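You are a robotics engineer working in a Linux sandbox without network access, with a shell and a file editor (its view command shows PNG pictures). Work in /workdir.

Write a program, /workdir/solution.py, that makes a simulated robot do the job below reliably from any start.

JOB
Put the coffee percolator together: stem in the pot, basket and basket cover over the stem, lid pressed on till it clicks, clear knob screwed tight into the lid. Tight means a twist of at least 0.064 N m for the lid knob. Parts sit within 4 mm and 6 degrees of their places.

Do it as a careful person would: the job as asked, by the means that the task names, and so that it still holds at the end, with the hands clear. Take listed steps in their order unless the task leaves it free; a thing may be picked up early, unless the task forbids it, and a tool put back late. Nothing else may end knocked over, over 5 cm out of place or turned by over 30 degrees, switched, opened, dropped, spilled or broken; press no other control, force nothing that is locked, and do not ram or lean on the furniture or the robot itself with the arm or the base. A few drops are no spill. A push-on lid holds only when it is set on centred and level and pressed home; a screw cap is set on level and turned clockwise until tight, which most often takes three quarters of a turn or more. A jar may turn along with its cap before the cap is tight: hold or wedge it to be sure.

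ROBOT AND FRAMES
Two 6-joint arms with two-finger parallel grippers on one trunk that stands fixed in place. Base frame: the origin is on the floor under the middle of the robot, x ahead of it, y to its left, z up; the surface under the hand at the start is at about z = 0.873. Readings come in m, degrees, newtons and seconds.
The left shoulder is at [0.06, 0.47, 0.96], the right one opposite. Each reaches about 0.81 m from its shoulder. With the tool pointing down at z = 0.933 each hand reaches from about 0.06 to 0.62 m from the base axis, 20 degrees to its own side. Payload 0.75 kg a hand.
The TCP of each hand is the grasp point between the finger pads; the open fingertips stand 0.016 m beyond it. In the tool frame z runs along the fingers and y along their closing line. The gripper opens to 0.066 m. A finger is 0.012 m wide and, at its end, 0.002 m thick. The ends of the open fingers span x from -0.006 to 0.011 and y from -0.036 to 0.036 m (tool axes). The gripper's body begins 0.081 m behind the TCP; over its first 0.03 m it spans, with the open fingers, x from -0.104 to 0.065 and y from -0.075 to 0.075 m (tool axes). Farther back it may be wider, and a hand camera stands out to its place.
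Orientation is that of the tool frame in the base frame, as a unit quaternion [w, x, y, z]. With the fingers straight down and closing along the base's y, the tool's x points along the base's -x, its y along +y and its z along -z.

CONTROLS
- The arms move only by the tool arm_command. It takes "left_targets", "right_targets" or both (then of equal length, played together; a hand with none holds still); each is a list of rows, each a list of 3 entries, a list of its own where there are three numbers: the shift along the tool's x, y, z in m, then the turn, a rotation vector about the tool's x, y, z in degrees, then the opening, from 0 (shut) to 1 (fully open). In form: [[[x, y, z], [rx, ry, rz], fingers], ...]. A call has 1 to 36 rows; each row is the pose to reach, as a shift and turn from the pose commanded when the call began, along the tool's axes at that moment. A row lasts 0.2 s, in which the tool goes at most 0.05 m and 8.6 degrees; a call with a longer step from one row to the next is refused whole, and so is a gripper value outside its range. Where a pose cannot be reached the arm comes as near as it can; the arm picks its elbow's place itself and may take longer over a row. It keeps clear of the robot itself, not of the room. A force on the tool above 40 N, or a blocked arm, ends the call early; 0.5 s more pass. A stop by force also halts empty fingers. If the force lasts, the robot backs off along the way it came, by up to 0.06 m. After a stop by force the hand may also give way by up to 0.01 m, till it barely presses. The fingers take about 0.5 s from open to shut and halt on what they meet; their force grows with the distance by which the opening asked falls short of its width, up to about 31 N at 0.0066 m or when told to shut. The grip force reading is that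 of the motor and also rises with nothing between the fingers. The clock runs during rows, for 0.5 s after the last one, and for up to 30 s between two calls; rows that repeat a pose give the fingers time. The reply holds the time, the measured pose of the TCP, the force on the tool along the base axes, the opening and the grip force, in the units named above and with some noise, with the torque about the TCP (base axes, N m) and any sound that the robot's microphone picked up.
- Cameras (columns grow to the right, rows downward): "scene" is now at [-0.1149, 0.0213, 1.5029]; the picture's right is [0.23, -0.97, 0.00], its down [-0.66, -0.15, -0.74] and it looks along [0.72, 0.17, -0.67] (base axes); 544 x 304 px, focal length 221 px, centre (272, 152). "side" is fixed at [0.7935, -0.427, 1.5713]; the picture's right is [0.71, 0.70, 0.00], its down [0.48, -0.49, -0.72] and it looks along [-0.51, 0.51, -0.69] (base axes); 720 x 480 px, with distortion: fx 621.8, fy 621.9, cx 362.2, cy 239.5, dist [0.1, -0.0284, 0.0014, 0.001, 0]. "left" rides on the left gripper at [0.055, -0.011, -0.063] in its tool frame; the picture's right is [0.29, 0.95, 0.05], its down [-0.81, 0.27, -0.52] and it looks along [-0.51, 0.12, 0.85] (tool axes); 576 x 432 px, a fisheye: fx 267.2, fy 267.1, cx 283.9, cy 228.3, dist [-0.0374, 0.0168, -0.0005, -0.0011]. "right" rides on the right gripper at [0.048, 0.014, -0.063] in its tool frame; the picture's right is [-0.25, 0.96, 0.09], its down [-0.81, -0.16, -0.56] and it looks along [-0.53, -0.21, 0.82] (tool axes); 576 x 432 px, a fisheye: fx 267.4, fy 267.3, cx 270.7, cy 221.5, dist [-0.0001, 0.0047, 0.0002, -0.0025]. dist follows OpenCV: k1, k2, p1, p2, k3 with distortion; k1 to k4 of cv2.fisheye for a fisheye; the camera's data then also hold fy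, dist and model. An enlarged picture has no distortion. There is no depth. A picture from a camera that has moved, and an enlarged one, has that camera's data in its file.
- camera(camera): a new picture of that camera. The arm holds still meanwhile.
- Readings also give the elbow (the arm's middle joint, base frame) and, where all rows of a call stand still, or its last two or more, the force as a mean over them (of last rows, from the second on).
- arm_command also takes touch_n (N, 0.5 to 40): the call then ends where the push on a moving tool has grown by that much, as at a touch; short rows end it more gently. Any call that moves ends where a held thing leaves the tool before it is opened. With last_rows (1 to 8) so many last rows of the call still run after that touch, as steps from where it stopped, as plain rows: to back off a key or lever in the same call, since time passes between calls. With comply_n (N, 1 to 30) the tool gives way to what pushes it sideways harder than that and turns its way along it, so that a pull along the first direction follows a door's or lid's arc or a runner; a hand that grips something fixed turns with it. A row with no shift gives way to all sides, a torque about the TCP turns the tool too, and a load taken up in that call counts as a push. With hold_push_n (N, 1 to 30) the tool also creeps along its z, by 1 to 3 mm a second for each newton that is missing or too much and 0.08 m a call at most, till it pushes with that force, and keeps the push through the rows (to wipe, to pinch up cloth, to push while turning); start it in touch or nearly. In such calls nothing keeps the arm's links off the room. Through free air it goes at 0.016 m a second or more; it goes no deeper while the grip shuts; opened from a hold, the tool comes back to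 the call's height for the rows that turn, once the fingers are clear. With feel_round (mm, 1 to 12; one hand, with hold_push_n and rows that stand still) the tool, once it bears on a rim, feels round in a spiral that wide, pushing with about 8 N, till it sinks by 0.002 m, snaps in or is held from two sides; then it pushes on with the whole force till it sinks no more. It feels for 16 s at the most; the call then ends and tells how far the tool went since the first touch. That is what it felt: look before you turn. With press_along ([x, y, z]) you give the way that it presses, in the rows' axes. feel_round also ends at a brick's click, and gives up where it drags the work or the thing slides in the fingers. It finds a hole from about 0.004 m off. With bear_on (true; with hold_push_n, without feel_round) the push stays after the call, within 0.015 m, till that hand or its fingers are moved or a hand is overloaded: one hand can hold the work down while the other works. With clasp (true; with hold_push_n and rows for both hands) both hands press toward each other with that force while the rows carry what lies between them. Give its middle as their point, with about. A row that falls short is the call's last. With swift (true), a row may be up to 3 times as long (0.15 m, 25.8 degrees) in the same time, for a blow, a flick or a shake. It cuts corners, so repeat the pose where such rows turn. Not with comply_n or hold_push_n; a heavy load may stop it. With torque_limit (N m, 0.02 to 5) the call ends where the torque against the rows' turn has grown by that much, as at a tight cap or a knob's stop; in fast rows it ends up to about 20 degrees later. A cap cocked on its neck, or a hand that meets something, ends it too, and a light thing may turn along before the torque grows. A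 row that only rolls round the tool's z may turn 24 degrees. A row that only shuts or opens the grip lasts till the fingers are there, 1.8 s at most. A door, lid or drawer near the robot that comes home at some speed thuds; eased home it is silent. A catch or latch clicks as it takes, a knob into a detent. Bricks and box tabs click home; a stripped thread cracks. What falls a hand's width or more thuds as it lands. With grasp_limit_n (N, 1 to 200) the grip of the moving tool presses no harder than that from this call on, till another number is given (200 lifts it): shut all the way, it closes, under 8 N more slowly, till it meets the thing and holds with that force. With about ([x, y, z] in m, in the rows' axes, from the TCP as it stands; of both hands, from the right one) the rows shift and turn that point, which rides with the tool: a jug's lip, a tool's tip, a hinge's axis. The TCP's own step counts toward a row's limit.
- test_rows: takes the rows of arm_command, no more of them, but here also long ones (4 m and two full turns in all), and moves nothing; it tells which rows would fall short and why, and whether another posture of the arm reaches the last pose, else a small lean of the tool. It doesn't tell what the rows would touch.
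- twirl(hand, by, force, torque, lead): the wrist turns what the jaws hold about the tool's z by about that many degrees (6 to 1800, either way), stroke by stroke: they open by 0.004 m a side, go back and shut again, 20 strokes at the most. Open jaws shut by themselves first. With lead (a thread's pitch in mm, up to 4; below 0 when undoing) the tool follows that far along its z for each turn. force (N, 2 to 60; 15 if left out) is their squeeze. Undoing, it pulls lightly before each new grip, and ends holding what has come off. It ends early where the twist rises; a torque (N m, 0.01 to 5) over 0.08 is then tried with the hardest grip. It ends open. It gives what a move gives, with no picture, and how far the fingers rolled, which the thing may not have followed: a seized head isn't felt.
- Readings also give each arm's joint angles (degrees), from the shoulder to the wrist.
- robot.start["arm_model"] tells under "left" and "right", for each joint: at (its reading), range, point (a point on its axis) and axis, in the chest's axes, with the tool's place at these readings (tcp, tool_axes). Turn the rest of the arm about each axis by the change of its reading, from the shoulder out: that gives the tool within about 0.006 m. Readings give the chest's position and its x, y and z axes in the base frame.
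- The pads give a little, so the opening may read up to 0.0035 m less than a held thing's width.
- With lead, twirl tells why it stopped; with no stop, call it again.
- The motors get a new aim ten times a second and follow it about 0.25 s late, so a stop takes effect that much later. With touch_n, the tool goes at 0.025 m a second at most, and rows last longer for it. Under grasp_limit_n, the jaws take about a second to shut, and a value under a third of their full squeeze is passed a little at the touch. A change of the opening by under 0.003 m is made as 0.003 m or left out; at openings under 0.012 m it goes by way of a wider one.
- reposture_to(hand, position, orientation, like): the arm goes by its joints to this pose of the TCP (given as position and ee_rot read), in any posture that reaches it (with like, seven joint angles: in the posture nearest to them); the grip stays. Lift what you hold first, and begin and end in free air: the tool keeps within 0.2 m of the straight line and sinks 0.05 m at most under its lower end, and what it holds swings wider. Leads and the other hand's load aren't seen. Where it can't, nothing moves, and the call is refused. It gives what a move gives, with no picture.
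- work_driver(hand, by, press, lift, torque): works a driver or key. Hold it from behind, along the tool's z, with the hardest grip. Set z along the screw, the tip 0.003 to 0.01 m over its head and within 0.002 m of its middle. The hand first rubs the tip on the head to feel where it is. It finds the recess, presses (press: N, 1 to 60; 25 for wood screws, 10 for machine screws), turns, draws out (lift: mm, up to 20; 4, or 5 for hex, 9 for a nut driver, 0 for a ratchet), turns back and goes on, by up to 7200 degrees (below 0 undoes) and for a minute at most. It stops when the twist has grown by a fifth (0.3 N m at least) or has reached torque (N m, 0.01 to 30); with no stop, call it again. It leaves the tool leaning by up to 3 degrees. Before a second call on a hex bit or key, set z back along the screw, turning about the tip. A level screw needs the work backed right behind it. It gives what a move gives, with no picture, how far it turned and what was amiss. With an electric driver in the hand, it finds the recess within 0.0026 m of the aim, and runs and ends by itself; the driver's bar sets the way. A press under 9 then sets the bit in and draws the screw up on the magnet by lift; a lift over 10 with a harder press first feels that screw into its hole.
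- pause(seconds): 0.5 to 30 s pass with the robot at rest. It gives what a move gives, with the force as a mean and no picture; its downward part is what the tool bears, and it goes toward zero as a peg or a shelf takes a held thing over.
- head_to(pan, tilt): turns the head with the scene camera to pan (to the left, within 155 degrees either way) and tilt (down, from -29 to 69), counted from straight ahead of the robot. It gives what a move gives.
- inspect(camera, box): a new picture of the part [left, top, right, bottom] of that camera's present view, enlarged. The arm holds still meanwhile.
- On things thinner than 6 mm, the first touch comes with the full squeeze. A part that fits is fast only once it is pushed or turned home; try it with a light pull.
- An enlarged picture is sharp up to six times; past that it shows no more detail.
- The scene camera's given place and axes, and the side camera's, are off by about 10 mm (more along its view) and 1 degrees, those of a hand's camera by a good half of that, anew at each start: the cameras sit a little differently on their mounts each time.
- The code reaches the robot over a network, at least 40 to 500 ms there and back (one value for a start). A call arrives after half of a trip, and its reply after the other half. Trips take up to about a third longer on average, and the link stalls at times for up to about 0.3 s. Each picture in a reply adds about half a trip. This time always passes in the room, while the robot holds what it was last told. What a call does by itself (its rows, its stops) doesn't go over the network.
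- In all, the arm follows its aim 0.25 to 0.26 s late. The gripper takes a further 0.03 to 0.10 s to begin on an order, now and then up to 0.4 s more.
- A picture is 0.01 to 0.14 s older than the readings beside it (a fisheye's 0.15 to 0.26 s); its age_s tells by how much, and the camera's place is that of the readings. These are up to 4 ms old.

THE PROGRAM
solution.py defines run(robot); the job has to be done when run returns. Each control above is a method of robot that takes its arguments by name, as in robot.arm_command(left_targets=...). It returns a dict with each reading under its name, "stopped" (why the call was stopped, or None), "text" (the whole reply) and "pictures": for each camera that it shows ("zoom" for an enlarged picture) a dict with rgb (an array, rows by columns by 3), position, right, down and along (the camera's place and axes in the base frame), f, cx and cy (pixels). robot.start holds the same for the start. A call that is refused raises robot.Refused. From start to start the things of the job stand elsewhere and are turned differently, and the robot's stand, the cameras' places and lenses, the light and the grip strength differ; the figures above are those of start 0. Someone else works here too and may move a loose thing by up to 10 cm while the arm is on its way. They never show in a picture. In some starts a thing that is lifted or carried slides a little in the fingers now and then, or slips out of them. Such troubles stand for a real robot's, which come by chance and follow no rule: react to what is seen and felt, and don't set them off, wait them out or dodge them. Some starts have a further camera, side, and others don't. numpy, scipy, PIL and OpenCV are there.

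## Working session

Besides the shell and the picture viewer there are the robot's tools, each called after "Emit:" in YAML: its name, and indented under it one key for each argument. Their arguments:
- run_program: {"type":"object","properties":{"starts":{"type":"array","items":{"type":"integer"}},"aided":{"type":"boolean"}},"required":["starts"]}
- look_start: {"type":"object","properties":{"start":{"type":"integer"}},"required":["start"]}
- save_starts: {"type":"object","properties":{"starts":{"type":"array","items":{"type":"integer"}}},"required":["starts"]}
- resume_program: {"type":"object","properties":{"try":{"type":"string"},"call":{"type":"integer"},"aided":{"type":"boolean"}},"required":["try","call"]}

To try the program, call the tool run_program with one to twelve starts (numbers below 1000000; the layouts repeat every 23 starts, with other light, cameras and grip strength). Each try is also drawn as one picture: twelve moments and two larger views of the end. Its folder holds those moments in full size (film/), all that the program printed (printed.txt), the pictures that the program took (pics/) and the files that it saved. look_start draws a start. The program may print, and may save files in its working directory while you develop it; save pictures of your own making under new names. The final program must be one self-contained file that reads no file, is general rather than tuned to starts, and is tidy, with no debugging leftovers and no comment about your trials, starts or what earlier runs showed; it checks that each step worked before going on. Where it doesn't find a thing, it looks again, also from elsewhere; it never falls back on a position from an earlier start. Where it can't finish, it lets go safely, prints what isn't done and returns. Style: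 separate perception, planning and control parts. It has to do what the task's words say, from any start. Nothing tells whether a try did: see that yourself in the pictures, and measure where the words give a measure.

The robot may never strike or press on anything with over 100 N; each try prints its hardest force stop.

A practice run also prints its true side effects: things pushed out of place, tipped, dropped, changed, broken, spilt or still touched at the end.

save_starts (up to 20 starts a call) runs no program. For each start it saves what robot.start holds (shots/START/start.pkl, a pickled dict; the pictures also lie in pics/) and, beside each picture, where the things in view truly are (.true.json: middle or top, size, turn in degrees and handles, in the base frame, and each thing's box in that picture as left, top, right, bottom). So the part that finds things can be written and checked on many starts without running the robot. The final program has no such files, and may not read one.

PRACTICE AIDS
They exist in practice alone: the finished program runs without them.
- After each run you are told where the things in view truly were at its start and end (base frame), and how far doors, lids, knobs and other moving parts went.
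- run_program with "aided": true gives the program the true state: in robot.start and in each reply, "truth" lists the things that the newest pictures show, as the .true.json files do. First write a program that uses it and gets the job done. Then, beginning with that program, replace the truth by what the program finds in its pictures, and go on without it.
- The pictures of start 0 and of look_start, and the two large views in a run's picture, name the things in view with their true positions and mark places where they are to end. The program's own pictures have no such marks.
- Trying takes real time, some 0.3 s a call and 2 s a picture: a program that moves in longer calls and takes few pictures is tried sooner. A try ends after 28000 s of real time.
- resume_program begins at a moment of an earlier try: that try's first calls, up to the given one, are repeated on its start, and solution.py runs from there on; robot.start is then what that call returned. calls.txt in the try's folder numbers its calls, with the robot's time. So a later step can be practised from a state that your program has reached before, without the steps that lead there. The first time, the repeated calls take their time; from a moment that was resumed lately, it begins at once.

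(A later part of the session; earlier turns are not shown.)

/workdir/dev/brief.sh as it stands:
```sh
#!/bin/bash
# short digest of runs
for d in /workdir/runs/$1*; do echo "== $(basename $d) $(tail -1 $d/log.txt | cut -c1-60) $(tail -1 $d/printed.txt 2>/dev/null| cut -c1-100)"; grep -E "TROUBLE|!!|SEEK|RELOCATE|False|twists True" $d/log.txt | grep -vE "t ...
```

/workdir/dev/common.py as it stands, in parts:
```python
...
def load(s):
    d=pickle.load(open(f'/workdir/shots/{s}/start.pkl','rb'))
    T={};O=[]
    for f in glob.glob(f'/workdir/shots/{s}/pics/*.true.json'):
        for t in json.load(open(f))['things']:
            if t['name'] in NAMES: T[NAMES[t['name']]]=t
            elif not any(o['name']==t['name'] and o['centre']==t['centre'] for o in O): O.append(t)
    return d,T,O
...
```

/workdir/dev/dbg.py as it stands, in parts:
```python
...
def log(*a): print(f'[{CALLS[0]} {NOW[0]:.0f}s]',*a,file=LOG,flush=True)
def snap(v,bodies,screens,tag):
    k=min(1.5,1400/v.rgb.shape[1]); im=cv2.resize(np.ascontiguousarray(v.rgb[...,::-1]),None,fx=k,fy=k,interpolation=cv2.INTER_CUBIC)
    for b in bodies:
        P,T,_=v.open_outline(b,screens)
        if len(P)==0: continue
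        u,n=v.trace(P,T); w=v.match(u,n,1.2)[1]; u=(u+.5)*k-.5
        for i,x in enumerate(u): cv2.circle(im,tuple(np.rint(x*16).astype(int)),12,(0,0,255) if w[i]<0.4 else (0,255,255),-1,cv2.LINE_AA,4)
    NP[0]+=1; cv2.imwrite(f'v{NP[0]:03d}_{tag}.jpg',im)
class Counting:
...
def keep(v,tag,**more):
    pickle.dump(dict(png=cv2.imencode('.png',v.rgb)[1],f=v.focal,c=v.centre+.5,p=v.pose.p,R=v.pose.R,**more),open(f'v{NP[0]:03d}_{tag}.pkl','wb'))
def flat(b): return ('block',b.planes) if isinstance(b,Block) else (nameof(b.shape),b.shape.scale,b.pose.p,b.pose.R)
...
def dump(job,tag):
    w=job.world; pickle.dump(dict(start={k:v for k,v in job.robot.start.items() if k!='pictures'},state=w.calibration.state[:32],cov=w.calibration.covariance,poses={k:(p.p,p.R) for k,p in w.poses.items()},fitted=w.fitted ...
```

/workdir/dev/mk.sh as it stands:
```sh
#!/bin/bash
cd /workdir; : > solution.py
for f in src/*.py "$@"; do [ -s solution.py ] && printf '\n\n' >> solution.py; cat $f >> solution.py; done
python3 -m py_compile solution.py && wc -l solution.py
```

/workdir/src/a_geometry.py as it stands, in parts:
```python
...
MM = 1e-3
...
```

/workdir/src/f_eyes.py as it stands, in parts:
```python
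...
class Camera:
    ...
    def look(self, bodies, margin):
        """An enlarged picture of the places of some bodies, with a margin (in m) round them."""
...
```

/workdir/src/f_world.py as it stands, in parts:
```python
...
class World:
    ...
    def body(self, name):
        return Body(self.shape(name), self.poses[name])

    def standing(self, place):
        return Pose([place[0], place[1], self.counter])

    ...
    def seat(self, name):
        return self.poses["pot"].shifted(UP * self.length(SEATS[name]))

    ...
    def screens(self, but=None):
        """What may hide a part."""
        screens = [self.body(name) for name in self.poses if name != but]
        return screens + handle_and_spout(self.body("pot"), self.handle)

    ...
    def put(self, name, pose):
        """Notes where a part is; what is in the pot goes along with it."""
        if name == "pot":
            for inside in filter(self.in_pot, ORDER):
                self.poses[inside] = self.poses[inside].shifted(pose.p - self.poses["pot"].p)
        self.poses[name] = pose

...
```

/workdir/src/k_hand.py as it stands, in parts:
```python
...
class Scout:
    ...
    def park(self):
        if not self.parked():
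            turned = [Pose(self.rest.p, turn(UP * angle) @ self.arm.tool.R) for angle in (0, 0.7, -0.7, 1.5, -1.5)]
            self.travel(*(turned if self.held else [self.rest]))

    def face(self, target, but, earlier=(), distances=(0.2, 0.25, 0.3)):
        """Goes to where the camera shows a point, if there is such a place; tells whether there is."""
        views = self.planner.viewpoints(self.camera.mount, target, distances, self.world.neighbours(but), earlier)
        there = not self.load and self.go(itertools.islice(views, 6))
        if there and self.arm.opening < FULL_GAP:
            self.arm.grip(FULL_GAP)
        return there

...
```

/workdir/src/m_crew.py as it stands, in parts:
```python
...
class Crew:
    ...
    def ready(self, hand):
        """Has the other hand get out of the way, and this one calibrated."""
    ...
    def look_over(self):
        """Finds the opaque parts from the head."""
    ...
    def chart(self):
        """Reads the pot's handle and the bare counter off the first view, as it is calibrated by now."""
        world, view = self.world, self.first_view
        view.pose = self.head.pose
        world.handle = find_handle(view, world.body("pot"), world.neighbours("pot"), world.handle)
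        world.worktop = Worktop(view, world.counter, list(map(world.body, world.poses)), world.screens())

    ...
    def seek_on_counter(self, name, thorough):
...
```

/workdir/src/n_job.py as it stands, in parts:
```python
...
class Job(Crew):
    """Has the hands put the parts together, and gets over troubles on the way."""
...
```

Emit:
run_program:
  starts: [196,197,198,199,200,201,202,203,204,205,206,207]

```text
start 196: the program ran to its end; ended at 739 s after 336 calls; force stops 0; side effects: none; picture: runs/059_start196/film.png
truly, at the start (base frame, m): percolator pot middle [0.507, 0.025, 0.933], turned 138.0 degrees; percolator stem middle [0.313, 0.249, 0.937], turned -12.0 degrees; percolator basket middle [0.375, -0.201, 0.887], turned 11.0 degrees; basket cover middle [0.326, 0.03, 0.875], turned 18.0 degrees; percolator lid middle [0.429, 0.235, 0.881], turned -11.0 degrees; lid knob middle [0.519, -0.09, 0.879], turned 26.0 degrees; dial middle [0.553, 0.215, 0.913], turned to 0.0 degrees (shut 0.0, open 355.0); kitchen timer middle [0.553, 0.215, 0.882], turned -102.0 degrees; tea bag middle [0.581, -0.182, 0.868]; utensil drawer middle [0.434, -0.016, 0.735], slid to 0.0 (shut 0.0, open 0.36); tea bag middle [0.581, -0.247, 0.868]
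truly, at the end (base frame, m): percolator pot middle [0.337, 0.131, 0.933], turned 125.0 degrees; percolator stem middle [0.345, 0.119, 0.941], turned -47.0 degrees; percolator basket middle [0.345, 0.118, 0.956], turned 27.0 degrees; basket cover middle [0.345, 0.118, 0.984], turned 13.0 degrees; percolator lid middle [0.344, 0.12, 1.01], turned -57.0 degrees; lid knob middle [0.344, 0.12, 1.035], turned 103.0 degrees; enamel mug middle [0.566, -0.392, 0.905], turned 169.0 degrees; dial middle [0.553, 0.215, 0.913], turned to 0.0 degrees (shut 0.0, open 355.0); kitchen timer middle [0.553, 0.215, 0.882], turned -102.0 degrees; tea bag middle [0.581, -0.247, 0.868]
truly, parts that move: dial turns from 0 (shut) to 355 (open) degrees: 0 at the start, 0 to 0 on the way, 0 at the end; utensil drawer slides from 0 (shut) to 360 (open) mm: 0 at the start, 0 to 0 on the way, 0 at the end

start 197: the program ran to its end; ended at 527 s after 265 calls; force stops 0; side effects: none; picture: runs/059_start197/film.png
truly, at the start (base frame, m): percolator pot middle [0.496, -0.05, 0.939], turned -75.0 degrees; percolator stem middle [0.363, 0.243, 0.943], turned 66.0 degrees; percolator basket middle [0.33, -0.113, 0.893], turned 173.0 degrees; basket cover middle [0.36, 0.081, 0.88], turned -65.0 degrees; percolator lid middle [0.474, 0.282, 0.887], turned 101.0 degrees; lid knob middle [0.447, 0.177, 0.885], turned -39.0 degrees; tea bag middle [0.575, -0.168, 0.873]; tea bag middle [0.568, -0.232, 0.873]; utensil drawer middle [0.444, 0.012, 0.74], slid to 0.0 (shut 0.0, open 0.36); dial middle [0.65, 0.197, 0.918], turned to 0.0 degrees (shut 0.0, open 355.0)
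truly, at the end (base frame, m): percolator pot middle [0.34, 0.078, 0.939], turned -111.0 degrees; percolator stem middle [0.344, 0.089, 0.947], turned 19.0 degrees; percolator basket middle [0.344, 0.089, 0.962], turned 143.0 degrees; basket cover middle [0.344, 0.089, 0.991], turned -117.0 degrees; percolator lid middle [0.344, 0.091, 1.018], turned 34.0 degrees; lid knob middle [0.344, 0.091, 1.043], turned -116.0 degrees; enamel mug middle [0.578, -0.341, 0.911], turned -150.0 degrees; enamel mug middle [0.601, -0.479, 0.911], turned -133.0 degrees; tea bag middle [0.568, -0.232, 0.873]
truly, parts that move: utensil drawer slides from 0 (shut) to 360 (open) mm: 0 at the start, 0 to 0 on the way, 0 at the end; dial turns from 0 (shut) to 355 (open) degrees: 0 at the start, 0 to 0 on the way, 0 at the end

start 198: the program ran to its end; ended at 536 s after 306 calls; force stops 0; side effects: none; picture: runs/059_start198/film.png
truly, at the start (base frame, m): percolator pot middle [0.539, 0.056, 0.943], turned -81.0 degrees; percolator stem middle [0.288, 0.31, 0.947], turned -164.0 degrees; percolator basket middle [0.409, 0.313, 0.897], turned -50.0 degrees; basket cover middle [0.312, 0.177, 0.884], turned -46.0 degrees; percolator lid middle [0.398, -0.025, 0.891], turned -136.0 degrees; lid knob middle [0.401, 0.227, 0.889], turned -34.0 degrees; dial middle [0.551, 0.299, 0.922], turned to 0.0 degrees (shut 0.0, open 355.0); kitchen timer middle [0.551, 0.299, 0.892], turned -47.0 degrees; pepper shaker middle [0.621, 0.343, 0.919], turned -94.0 degrees; utensil drawer middle [0.44, 0.078, 0.745], slid to 0.0 (shut 0.0, open 0.36); salt shaker middle [0.674, 0.291, 0.916], turned -61.0 degrees
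truly, at the end (base frame, m): percolator pot middle [0.39, 0.178, 0.943], turned -144.0 degrees; percolator stem middle [0.402, 0.187, 0.951], turned -175.0 degrees; percolator basket middle [0.402, 0.187, 0.965], turned -169.0 degrees; basket cover middle [0.402, 0.187, 0.993], turned -122.0 degrees; percolator lid middle [0.401, 0.185, 1.02], turned 152.0 degrees; lid knob middle [0.401, 0.185, 1.044], turned 176.0 degrees; dial middle [0.551, 0.299, 0.922], turned to 0.0 degrees (shut 0.0, open 355.0); kitchen timer middle [0.551, 0.299, 0.892], turned -47.0 degrees; pepper shaker middle [0.621, 0.343, 0.919], turned -94.0 degrees; dish brush middle [0.62, 0.424, 0.895], turned 7.0 degrees
truly, parts that move: dial turns from 0 (shut) to 355 (open) degrees: 0 at the start, 0 to 0 on the way, 0 at the end; utensil drawer slides from 0 (shut) to 360 (open) mm: 0 at the start, 0 to 0 on the way, 0 at the end

start 199: the program ran to its end; ended at 628 s after 323 calls; force stops 0; side effects: none; picture: runs/059_start199/film.png
truly, at the start (base frame, m): percolator pot middle [0.59, 0.018, 0.944], turned -24.0 degrees; percolator stem middle [0.379, 0.159, 0.948], turned -89.0 degrees; percolator basket middle [0.483, 0.264, 0.898], turned -80.0 degrees; basket cover middle [0.396, 0.061, 0.886], turned 73.0 degrees; percolator lid middle [0.45, -0.244, 0.893], turned 68.0 degrees; lid knob middle [0.384, -0.036, 0.89], turned -172.0 degrees; dial middle [0.668, 0.141, 0.924], turned to 0.0 degrees (shut 0.0, open 355.0); kitchen timer middle [0.668, 0.141, 0.893], turned -98.0 degrees
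truly, at the end (base frame, m): percolator pot middle [0.43, 0.123, 0.944], turned -45.0 degrees; percolator stem middle [0.422, 0.132, 0.951], turned -125.0 degrees; percolator basket middle [0.423, 0.133, 0.966], turned -95.0 degrees; basket cover middle [0.422, 0.133, 0.994], turned 35.0 degrees; percolator lid middle [0.421, 0.133, 1.02], turned 71.0 degrees; lid knob middle [0.421, 0.133, 1.044], turned 58.0 degrees; enamel mug middle [0.594, -0.38, 0.918], turned -167.0 degrees
truly, parts that move: dial turns from 0 (shut) to 355 (open) degrees: 0 at the start, 0 to 0 on the way, 0 at the end; utensil drawer slides from 0 (shut) to 360 (open) mm: 0 at the start, 0 to 0 on the way, 0 at the end; linen drawer slides from 0 (shut) to 360 (open) mm: 0 at the start, 0 to 0 on the way, 0 at the end

start 200: the program ran to its end; ended at 447 s after 245 calls; force stops 0; side effects: none; picture: runs/059_start200/film.png
truly, at the start (base frame, m): percolator pot middle [0.54, 0.197, 0.928], turned -9.0 degrees; percolator stem middle [0.361, 0.329, 0.932], turned -126.0 degrees; percolator basket middle [0.457, 0.056, 0.884], turned -43.0 degrees; basket cover middle [0.363, 0.191, 0.871], turned 138.0 degrees; percolator lid middle [0.492, 0.316, 0.878], turned 109.0 degrees; lid knob middle [0.585, 0.029, 0.876], turned -131.0 degrees; dial middle [0.618, 0.382, 0.909], turned to 0.0 degrees (shut 0.0, open 355.0); kitchen timer middle [0.618, 0.382, 0.879], turned -76.0 degrees; wooden spoon middle [0.334, 0.196, 0.708], turned -75.0 degrees; turner middle [0.433, 0.209, 0.71], turned -79.0 degrees; utensil drawer middle [0.446, 0.102, 0.732], slid to 0.0661 (shut 0.0, open 0.36)
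truly, at the end (base frame, m): percolator pot middle [0.417, 0.176, 0.928], turned -48.0 degrees; percolator stem middle [0.409, 0.184, 0.936], turned -176.0 degrees; percolator basket middle [0.409, 0.184, 0.95], turned -72.0 degrees; basket cover middle [0.409, 0.184, 0.978], turned 109.0 degrees; percolator lid middle [0.409, 0.185, 1.004], turned 49.0 degrees; lid knob middle [0.409, 0.185, 1.028], turned 78.0 degrees; dial middle [0.618, 0.382, 0.909], turned to 0.0 degrees (shut 0.0, open 355.0); kitchen timer middle [0.618, 0.382, 0.879], turned -76.0 degrees
truly, parts that move: dial turns from 0 (shut) to 355 (open) degrees: 0 at the start, 0 to 0 on the way, 0 at the end; utensil drawer slides from 0 (shut) to 360 (open) mm: 66.1 at the start, 66.1 to 66.1 on the way, 66.1 at the end

start 201: the program ran to its end; ended at 399 s after 233 calls; force stops 0; side effects: none; picture: runs/059_start201/film.png
truly, at the start (base frame, m): percolator pot middle [0.465, 0.137, 0.94], turned -56.0 degrees; percolator stem middle [0.273, 0.356, 0.944], turned 99.0 degrees; percolator basket middle [0.465, 0.377, 0.893], turned 106.0 degrees; basket cover middle [0.334, 0.138, 0.88], turned -85.0 degrees; percolator lid middle [0.453, -0.095, 0.887], turned -117.0 degrees; lid knob middle [0.364, 0.033, 0.885], turned -130.0 degrees; dial middle [0.591, 0.406, 0.918], turned to 0.0 degrees (shut 0.0, open 355.0); kitchen timer middle [0.591, 0.406, 0.887], turned -34.0 degrees; pepper shaker middle [0.639, 0.457, 0.912], turned -75.0 degrees; utensil drawer middle [0.452, 0.146, 0.74], slid to 0.0 (shut 0.0, open 0.36)
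truly, at the end (base frame, m): percolator pot middle [0.407, 0.194, 0.94], turned -86.0 degrees; percolator stem middle [0.406, 0.206, 0.948], turned -12.0 degrees; percolator basket middle [0.406, 0.206, 0.963], turned 4.0 degrees; basket cover middle [0.406, 0.206, 0.991], turned -104.0 degrees; percolator lid middle [0.406, 0.207, 1.018], turned -119.0 degrees; lid knob middle [0.406, 0.207, 1.043], turned 132.0 degrees; dial middle [0.591, 0.406, 0.918], turned to 0.0 degrees (shut 0.0, open 355.0); kitchen timer middle [0.591, 0.406, 0.887], turned -34.0 degrees; pepper shaker middle [0.639, 0.457, 0.912], turned -75.0 degrees; dish brush middle [0.586, 0.502, 0.89], turned 15.0 degrees
truly, parts that move: dial turns from 0 (shut) to 355 (open) degrees: 0 at the start, 0 to 0 on the way, 0 at the end; utensil drawer slides from 0 (shut) to 360 (open) mm: 0 at the start, 0 to 0 on the way, 0 at the end

start 202: the program ran to its end; ended at 472 s after 234 calls; force stops 0; side effects: none; picture: runs/059_start202/film.png
truly, at the start (base frame, m): percolator pot middle [0.497, 0.078, 0.926], turned -74.0 degrees; percolator stem middle [0.342, 0.259, 0.93], turned 69.0 degrees; percolator basket middle [0.441, 0.278, 0.882], turned -16.0 degrees; basket cover middle [0.373, 0.153, 0.869], turned -92.0 degrees; percolator lid middle [0.461, -0.08, 0.876], turned -111.0 degrees; lid knob middle [0.341, 0.037, 0.874], turned 86.0 degrees; dial middle [0.626, 0.249, 0.908], turned to 0.0 degrees (shut 0.0, open 355.0); kitchen timer middle [0.626, 0.249, 0.877], turned -50.0 degrees; tea bag middle [0.592, -0.162, 0.863]; tea bag middle [0.589, -0.227, 0.863]; utensil drawer middle [0.453, 0.011, 0.73], slid to 0.0 (shut 0.0, open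 0.36)
truly, at the end (base frame, m): percolator pot middle [0.4, 0.168, 0.926], turned -102.0 degrees; percolator stem middle [0.403, 0.18, 0.933], turned 22.0 degrees; percolator basket middle [0.402, 0.181, 0.947], turned -89.0 degrees; basket cover middle [0.402, 0.181, 0.975], turned -86.0 degrees; percolator lid middle [0.402, 0.18, 1.0], turned -107.0 degrees; lid knob middle [0.402, 0.18, 1.023], turned -174.0 degrees; enamel mug middle [0.62, -0.321, 0.901], turned 152.0 degrees; enamel mug middle [0.633, -0.472, 0.901], turned -130.0 degrees; dial middle [0.626, 0.249, 0.908], turned to 0.0 degrees (shut 0.0, open 355.0)
truly, parts that move: dial turns from 0 (shut) to 355 (open) degrees: 0 at the start, 0 to 0 on the way, 0 at the end; utensil drawer slides from 0 (shut) to 360 (open) mm: 0 at the start, 0 to 0 on the way, 0 at the end; spray bottle trigger turns from 0 (shut) to 20 (open) degrees: -0 at the start, -0 to -0 on the way, -0 at the end

start 203: the program ran to its end; ended at 585 s after 299 calls; force stops 0; side effects: none; picture: runs/059_start203/film.png
truly, at the start (base frame, m): percolator pot middle [0.575, 0.067, 0.945], turned -166.0 degrees; percolator stem middle [0.403, 0.251, 0.949], turned -94.0 degrees; percolator basket middle [0.532, 0.215, 0.899], turned 80.0 degrees; basket cover middle [0.392, 0.117, 0.887], turned 70.0 degrees; percolator lid middle [0.505, -0.178, 0.893], turned -126.0 degrees; lid knob middle [0.399, 0.016, 0.891], turned -4.0 degrees; dial middle [0.661, 0.237, 0.925], turned to 0.0 degrees (shut 0.0, open 355.0); tea strainer middle [0.392, -0.181, 0.74], turned -76.0 degrees; utensil drawer middle [0.438, 0.005, 0.747], slid to 0.0679 (shut 0.0, open 0.36); kitchen timer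 middle [0.661, 0.237, 0.894], turned -100.0 degrees
truly, at the end (base frame, m): percolator pot middle [0.419, 0.211, 0.945], turned 159.0 degrees; percolator stem middle [0.431, 0.208, 0.953], turned 154.0 degrees; percolator basket middle [0.432, 0.207, 0.967], turned 13.0 degrees; basket cover middle [0.431, 0.207, 0.995], turned -1.0 degrees; percolator lid middle [0.431, 0.206, 1.022], turned -135.0 degrees; lid knob middle [0.431, 0.206, 1.046], turned -168.0 degrees
truly, parts that move: dial turns from 0 (shut) to 355 (open) degrees: 0 at the start, 0 to 0 on the way, 0 at the end; utensil drawer slides from 0 (shut) to 360 (open) mm: 67.9 at the start, 67.9 to 67.9 on the way, 67.9 at the end

start 204: the program ran to its end; ended at 659 s after 315 calls; force stops 0; side effects: none; picture: runs/059_start204/film.png
truly, at the start (base frame, m): percolator pot middle [0.556, -0.002, 0.936], turned -83.0 degrees; percolator stem middle [0.441, 0.132, 0.94], turned -109.0 degrees; percolator basket middle [0.543, 0.203, 0.892], turned -17.0 degrees; basket cover middle [0.41, 0.027, 0.88], turned -5.0 degrees; percolator lid middle [0.44, -0.22, 0.886], turned 36.0 degrees; lid knob middle [0.466, -0.134, 0.884], turned 41.0 degrees
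truly, at the end (base frame, m): percolator pot middle [0.445, 0.178, 0.936], turned -117.0 degrees; percolator stem middle [0.45, 0.19, 0.943], turned -150.0 degrees; percolator basket middle [0.45, 0.19, 0.957], turned -27.0 degrees; basket cover middle [0.45, 0.19, 0.984], turned -57.0 degrees; percolator lid middle [0.45, 0.189, 1.01], turned 66.0 degrees; lid knob middle [0.45, 0.189, 1.033], turned 166.0 degrees; enamel mug middle [0.589, -0.459, 0.909], turned 149.0 degrees; tea bag middle [0.625, -0.334, 0.874]
truly, parts that move: dial turns from 0 (shut) to 355 (open) degrees: 0 at the start, 0 to 0 on the way, 0 at the end; utensil drawer slides from 0 (shut) to 360 (open) mm: 0 at the start, 0 to 0 on the way, 0 at the end

start 205: the program ran to its end; ended at 668 s after 317 calls; force stops 0; side effects: none; picture: runs/059_start205/film.png
truly, at the start (base frame, m): percolator pot middle [0.421, 0.043, 0.947], turned 99.0 degrees; percolator stem middle [0.312, 0.018, 0.951], turned -31.0 degrees; percolator basket middle [0.361, -0.139, 0.901], turned 179.0 degrees; basket cover middle [0.328, 0.188, 0.888], turned -93.0 degrees; percolator lid middle [0.457, 0.198, 0.895], turned 35.0 degrees; lid knob middle [0.539, -0.015, 0.893], turned 86.0 degrees; dial middle [0.621, 0.183, 0.926], turned to 0.0 degrees (shut 0.0, open 355.0); tea bag middle [0.547, -0.199, 0.882]; kitchen timer middle [0.621, 0.183, 0.896], turned -92.0 degrees; tea bag middle [0.54, -0.264, 0.882]; utensil drawer middle [0.417, -0.019, 0.749], slid to 0.0 (shut 0.0, open 0.36); salt shaker middle [0.659, 0.114, 0.923], turned -51.0 degrees
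truly, at the end (base frame, m): percolator pot middle [0.331, 0.122, 0.947], turned 51.0 degrees; percolator stem middle [0.324, 0.113, 0.954], turned -35.0 degrees; percolator basket middle [0.324, 0.112, 0.969], turned 146.0 degrees; basket cover middle [0.324, 0.113, 0.997], turned -164.0 degrees; percolator lid middle [0.323, 0.112, 1.023], turned -26.0 degrees; lid knob middle [0.323, 0.112, 1.048], turned 176.0 degrees; tea bag middle [0.54, -0.264, 0.882]; enamel mug middle [0.572, -0.511, 0.917], turned -133.0 degrees; tea bag middle [0.547, -0.199, 0.882]; enamel mug middle [0.624, -0.388, 0.917], turned -164.0 degrees
truly, parts that move: dial turns from 0 (shut) to 355 (open) degrees: 0 at the start, 0 to 0 on the way, 0 at the end; utensil drawer slides from 0 (shut) to 360 (open) mm: 0 at the start, 0 to 0 on the way, 0 at the end

start 206: the program ran to its end; ended at 655 s after 340 calls; force stops 0; side effects: none; picture: runs/059_start206/film.png
truly, at the start (base frame, m): percolator pot middle [0.532, -0.007, 0.939], turned 30.0 degrees; percolator stem middle [0.428, 0.218, 0.942], turned -114.0 degrees; percolator basket middle [0.561, 0.216, 0.893], turned 69.0 degrees; basket cover middle [0.407, 0.113, 0.881], turned -17.0 degrees; percolator lid middle [0.439, -0.178, 0.887], turned -24.0 degrees; lid knob middle [0.338, -0.1, 0.885], turned -43.0 degrees; tea bag middle [0.599, -0.231, 0.874]; tea bag middle [0.584, -0.294, 0.874]
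truly, at the end (base frame, m): percolator pot middle [0.453, 0.178, 0.939], turned 0.0 degrees; percolator stem middle [0.44, 0.178, 0.946], turned 177.0 degrees; percolator basket middle [0.44, 0.177, 0.961], turned 47.0 degrees; basket cover middle [0.441, 0.177, 0.988], turned -90.0 degrees; percolator lid middle [0.44, 0.179, 1.015], turned -33.0 degrees; lid knob middle [0.44, 0.179, 1.039], turned 146.0 degrees; enamel mug middle [0.583, -0.543, 0.908], turned -141.0 degrees; tea bag middle [0.584, -0.294, 0.874]; enamel mug middle [0.617, -0.421, 0.908], turned 129.0 degrees; tea bag middle [0.599, -0.231, 0.874]
truly, parts that move: dial turns from 0 (shut) to 355 (open) degrees: 0 at the start, 0 to 0 on the way, 0 at the end; utensil drawer slides from 0 (shut) to 360 (open) mm: 0 at the start, 0 to 0 on the way, 0 at the end

start 207: the program ran to its end; ended at 533 s after 269 calls; force stops 0; side effects: none; picture: runs/059_start207/film.png
truly, at the start (base frame, m): percolator pot middle [0.541, 0.065, 0.941], turned -45.0 degrees; percolator stem middle [0.358, 0.275, 0.945], turned -163.0 degrees; percolator basket middle [0.449, -0.141, 0.896], turned 26.0 degrees; basket cover middle [0.395, 0.148, 0.883], turned -98.0 degrees; percolator lid middle [0.489, 0.288, 0.89], turned -48.0 degrees; lid knob middle [0.339, 0.007, 0.888], turned 55.0 degrees; tea bag middle [0.582, -0.167, 0.877]; tea bag middle [0.572, -0.231, 0.877]; tea strainer middle [0.342, -0.152, 0.735], turned -86.0 degrees; utensil drawer middle [0.419, 0.024, 0.744], slid to 0.0425 (shut 0.0, open 0.36)
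truly, at the end (base frame, m): percolator pot middle [0.402, 0.165, 0.941], turned -69.0 degrees; percolator stem middle [0.398, 0.178, 0.949], turned -168.0 degrees; percolator basket middle [0.399, 0.178, 0.963], turned 31.0 degrees; basket cover middle [0.399, 0.178, 0.991], turned -133.0 degrees; percolator lid middle [0.398, 0.177, 1.017], turned -95.0 degrees; lid knob middle [0.398, 0.177, 1.041], turned -83.0 degrees; enamel mug middle [0.551, -0.372, 0.912], turned 152.0 degrees; enamel mug middle [0.599, -0.527, 0.912], turned -112.0 degrees; tea bag middle [0.572, -0.231, 0.877]
truly, parts that move: utensil drawer slides from 0 (shut) to 360 (open) mm: 42.5 at the start, 42.5 to 42.5 on the way, 42.5 at the end; dial turns from 0 (shut) to 355 (open) degrees: 0 at the start, 0 to 0 on the way, 0 at the end
```

```bash
cd /workdir; dev/brief.sh 059 8 | grep -v "twists True" | cut -c1-110; echo; grep -h "twists True" runs/059*/log.txt | sed -E 's/.*True ([0-9]+) .*, ([0-9]+), ([0-9]+)\]/\1:\2,\3/' | tr '\n' ' '
```

```text
== 059_start196 [336 739s] END 
[214 473s] TROUBLE the knob is not where it was expected
[216 478s] SEEK  knob
== 059_start197 [265 527s] END 
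[43 106s] SEEK  stem
== 059_start198 [306 536s] END 
[93 180s] !! None stopped in row 6 (left hand): the held thing left the tool; the commanded pose is now the me
[95 184s] SEEK  basket
[203 371s] TROUBLE the pot is not where it was expected
[203 371s] SEEK  pot
[203 371s] SEEK_IN_POT  pot
[203 371s]   face False
== 059_start199 [323 628s] END 
[48 104s] SEEK  stem
== 059_start200 [245 447s] END 
== 059_start201 [233 399s] END 
== 059_start202 [234 472s] END 
== 059_start203 [299 585s] END 
[192 390s] !! None stopped in row 5 (left hand): the held thing left the tool; the commanded pose is now the m
[194 394s] SEEK  lid
== 059_start204 [315 659s] END 
[136 308s] TROUBLE the cover is not where it was expected
[138 313s] SEEK  cover
[240 526s] TROUBLE the fingers do not get round the knob
== 059_start205 [317 668s] END 
[182 378s] !! thud stopped in row 9 (left hand): the held thing left the tool; the commanded pose is now the m
[184 381s] SEEK  lid
[214 451s] TROUBLE the knob is not where it was expected
[216 455s] SEEK  knob
== 059_start206 [340 655s] END 
[102 236s]   lower False miss [-3.5  1.5 -4.8] depth 130.9 q [39.6 20.1 83.4 -1.8 31.7  0.4]
== 059_start207 [269 533s] END 
[42 89s] SEEK  stem

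34:28,26 27:28,30 29:21,19 25:29,32 25:25,20 24:37,34 32:32,24 27:29,28 30:24,26 31:27,27 28:24,26 26:30,33 
```

```bash
cd /workdir; cat > dev/t_up0.py <<'E'
def run(robot):
    print([k for k in robot.start])
    S=pickle.load(open('/workdir/shots/190/start.pkl','rb'))
    robot.start={**S,**{k:v for k,v in robot.start.items() if k!='pictures'},'pictures':{}}
    CALLS[0]=109
    J=Job(Counting(robot)); W=J.world; J.look_over()
    for n in('stem','basket','cover'):
        if n in W.poses: log('false find',n,W.poses[n].p/MM)
    J.ready(J.worker); J.chart(); J.seek_on_counter('knob',False)
    for n in('stem','basket'): W.put(n,W.seat(n)); W.fitted.append(n)
    W.put('cover',W.standing([0.356,0.075])); J.chart(); J.surveyed=True
    h=J.worker; earlier=[]
    for k in range(5):
        h.face(W.body('cover').middle,'cover',earlier,(0.17,0.2)); earlier.append(h.arm.q)
        v=h.camera.look([W.body('cover')],0.012); snap(v,[],[],'under'); keep(v,'under',screens=[flat(x) for x in h.screens('cover')])
    h.park(); dump(J,'up'); log('END')
E
dev/mk.sh dev/dbg.py dev/t_up0.py
```

```text
2605 solution.py
```

Emit:
save_starts:
  starts: [190]

```text
shots/190: start.pkl, pics/000_scene.true.json, pics/000_right.true.json, pics/000_left.true.json, pics/000_side.true.json
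```

Emit:
resume_program:
  try: "058_start190"
  call: 109

```text
start 190: the program ran to its end; ended at 390 s after 57 calls; force stops 0; side effects: none; picture: runs/061_start190/film.png
truly, at the start (base frame, m): percolator pot middle [0.498, 0.128, 0.941], turned -147.0 degrees; percolator stem middle [0.336, 0.286, 0.945], turned 45.0 degrees; percolator basket middle [0.38, -0.108, 0.895], turned -155.0 degrees; basket cover middle [0.343, 0.113, 0.882], turned -111.0 degrees; percolator lid middle [0.454, 0.288, 0.889], turned 155.0 degrees; lid knob middle [0.416, 0.018, 0.887], turned 58.0 degrees; dial middle [0.562, 0.286, 0.92], turned to 0.0 degrees (shut 0.0, open 355.0); kitchen timer middle [0.562, 0.286, 0.89], turned -48.0 degrees; utensil drawer middle [0.423, 0.065, 0.743], slid to 0.0 (shut 0.0, open 0.36); enamel mug middle [0.654, -0.395, 0.91], turned -124.0 degrees
truly, at the end (base frame, m): percolator pot middle [0.498, 0.127, 0.941], turned -148.0 degrees; percolator stem middle [0.511, 0.135, 0.949], turned 14.0 degrees; percolator basket middle [0.511, 0.134, 0.964], turned -139.0 degrees; basket cover middle [0.356, 0.075, 0.882], turned -97.0 degrees; percolator lid middle [0.454, 0.288, 0.889], turned 155.0 degrees; lid knob middle [0.416, 0.018, 0.887], turned 58.0 degrees; dial middle [0.562, 0.286, 0.92], turned to 0.0 degrees (shut 0.0, open 355.0); kitchen timer middle [0.562, 0.286, 0.89], turned -48.0 degrees; enamel mug middle [0.605, -0.253, 0.91], turned 151.0 degrees; dish brush middle [0.61, 0.396, 0.891], turned 6.0 degrees
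truly, parts that move: dial turns from 0 (shut) to 355 (open) degrees: 0 at the start, 0 to 0 on the way, 0 at the end; utensil drawer slides from 0 (shut) to 360 (open) mm: 0 at the start, 0 to 0 on the way, 0 at the end
['stopped', 'text', 'time', 'left_position', 'left_ee_rot', 'left_contact_force', 'left_wrist_torque', 'left_finger_gap', 'left_gripper_force', 'left_joint angles', 'left_elbow', 'right_position', 'right_ee_rot', 'right_contact_force', 'right_wrist_torque', 'right_finger_gap', 'right_gripper_force', 'right_joint angles', 'right_elbow', "left joints allow a turn about the tool's z of", 'chest position', 'chest axes', 'head pan, tilt', 'pictures', 'arm_model']
```

```bash
cd /workdir && md5sum snap/solution_final1.py solution.py && diff -rq src snap/src_final1; ls runs/061_start190 | head -40; cat runs/061_start190/log.txt | tail -30; cat dev/mk.sh
```

```text
629fe87dc58a239b0d92de848b8e14df  snap/solution_final1.py
1704edd294be3e5de4d30026af8c2c7b  solution.py
calls.txt
film
film.png
log.txt
pics
printed.txt
solution.py
state_up.pkl
v001_find_pot.jpg
v001_find_pot.pkl
v002_find_stem.jpg
v002_find_stem.pkl
v003_find_lid.jpg
v003_find_lid.pkl
v004_find_basket.jpg
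v004_find_basket.pkl
v005_find_cover.jpg
v005_find_cover.pkl
v006_lid.jpg
v006_lid.pkl
v007_cover.jpg
v007_cover.pkl
v008_cover.jpg
v008_cover.pkl
v009_pot.jpg
v009_pot.pkl
v010_pot.jpg
v010_pot.pkl
v011_pot.jpg
v011_pot.pkl
v012_cover.jpg
v012_cover.pkl
v013_cover.jpg
v013_cover.pkl
v014_lid.jpg
v014_lid.pkl
v015_cover.jpg
v015_cover.pkl
v016_cover.jpg
v016_cover.pkl
[155 346s]   v48 knob sc 0.38 sh 1.00 lk 0.87 r16 d [-5.8  3.2  4. ] tilt [-54.3  18.2]
[155 346s]   v49 knob sc 0.40 sh 1.00 lk 0.95 r16 d [-4.7  2.   1.8] tilt [-56.2  11. ]
[155 346s]   v50 knob sc 0.32 sh 1.00 lk 0.70 r16 d [-0.4  1.9 -1.2] tilt [-56.1 -11.4]
[155 346s]   v51 knob sc 0.35 sh 1.00 lk 0.76 r16 d [ 0.4  0.4 -1.7] tilt [-51.6 -24.6]
[155 346s]   v52 knob sc 0.27 sh 1.00 lk 0.55 r16 d [-2.   0.1  0.2] tilt [-43.5 -37.3]
[155 346s]   v53 knob sc 0.28 sh 1.00 lk 0.58 r16 d [-2.4  0.6  0.8] tilt [-28.6 -49.6]
[155 346s]   v54 knob sc 0.34 sh 1.00 lk 0.74 r16 d [-3.9  3.6  3.1] tilt [-11.9 -56. ]
[155 346s]   v55 knob sc 0.29 sh 1.00 lk 0.62 r16 d [-3.5  0.7  2. ] tilt [  8.  -56.7]
[155 346s]   v56 knob sc 0.27 sh 1.00 lk 0.53 r16 d [ 13.    1.6 -19.5] tilt [ 21.2 -53.1]
[155 346s]   v57 knob sc 0.30 sh 1.00 lk 0.71 r16 d [-8.5  4.2  5.7] tilt [ 36.6 -44.1]
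[155 346s]   v58 knob sc 0.38 sh 1.00 lk 0.83 r16 d [-2.6  1.2  2.1] tilt [ 48.3 -30.9]
[155 346s]   v59 knob sc 0.48 sh 1.00 lk 1.20 r16 d [ 0.2  1.1 -1.5] tilt [ 55.6 -14. ]
[155 346s]   v60 knob sc 0.34 sh 1.00 lk 0.87 r16 d [-7.1  6.   0.7] tilt [44.3  0.8]
[155 346s]   v61 knob sc 0.37 sh 1.00 lk 0.85 r16 d [ 25.9  -3.6 -40.2] tilt [41.  15.6]
[155 346s]   v62 knob sc 0.32 sh 1.00 lk 0.76 r16 d [-0.6  1.4 -1.6] tilt [32.2 31.2]
[155 346s]   v63 knob sc 0.30 sh 1.00 lk 0.67 r16 d [-3.4  2.2  0.7] tilt [19.3 41. ]
[155 346s]   v64 knob sc 0.32 sh 1.00 lk 0.66 r16 d [-1.   1.7 -1.1] tilt [ 3.  45.4]
[155 346s]   v65 knob sc 0.36 sh 1.00 lk 0.69 r16 d [ 8.2 -0.4 -6.8] tilt [-18.2  43.6]
[155 346s]   v66 knob sc 0.26 sh 1.00 lk 0.55 r16 d [  8.6   4.2 -18.3] tilt [-29.8  32.4]
[155 346s]   v67 knob sc 0.32 sh 1.00 lk 0.69 r16 d [-1.9  1.7 -1.1] tilt [-42.3  15.2]
[155 346s]   v68 knob sc 0.30 sh 1.00 lk 0.59 r16 d [ 6.2 -0.4 -8.1] tilt [-47.3   0.6]
[155 346s]   v69 knob sc 0.32 sh 1.00 lk 0.54 r16 d [ 12.   -2.6 -25.9] tilt [-40.7 -17.3]
[155 346s]   v70 knob sc 0.29 sh 1.00 lk 0.58 r16 d [-5.3  3.5 -6. ] tilt [-33.6 -28.6]
[155 346s]   v71 knob sc 0.36 sh 1.00 lk 0.72 r16 d [ 1.5 -0.4 -4.1] tilt [-16.3 -40.6]
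[155 346s]   v72 knob sc 0.27 sh 1.00 lk 0.60 r16 d [-5.3  0.6  1.8] tilt [  3.3 -43.9]
[155 346s]   v73 knob sc 0.33 sh 1.00 lk 0.74 r16 d [ 27.1  -4.8 -41.8] tilt [ 22.5 -39.6]
[155 346s]   v74 knob sc 0.42 sh 1.00 lk 0.95 r16 d [ 26.8  -4.6 -41. ] tilt [ 34.2 -26. ]
[155 346s]   v75 knob sc 0.44 sh 1.00 lk 1.10 r16 d [-15.8   5.5  12.9] tilt [ 42.5 -19. ]
[155 346s]   v76 knob sc 0.56 sh 1.00 lk 1.28 r16 d [-0.   1.  -1.2] tilt [ 0.1 -0.3]
[166 390s] END
#!/bin/bash
cd /workdir; : > solution.py
for f in src/*.py "$@"; do [ -s solution.py ] && printf '\n\n' >> solution.py; cat $f >> solution.py; done
python3 -m py_compile solution.py && wc -l solution.py
```

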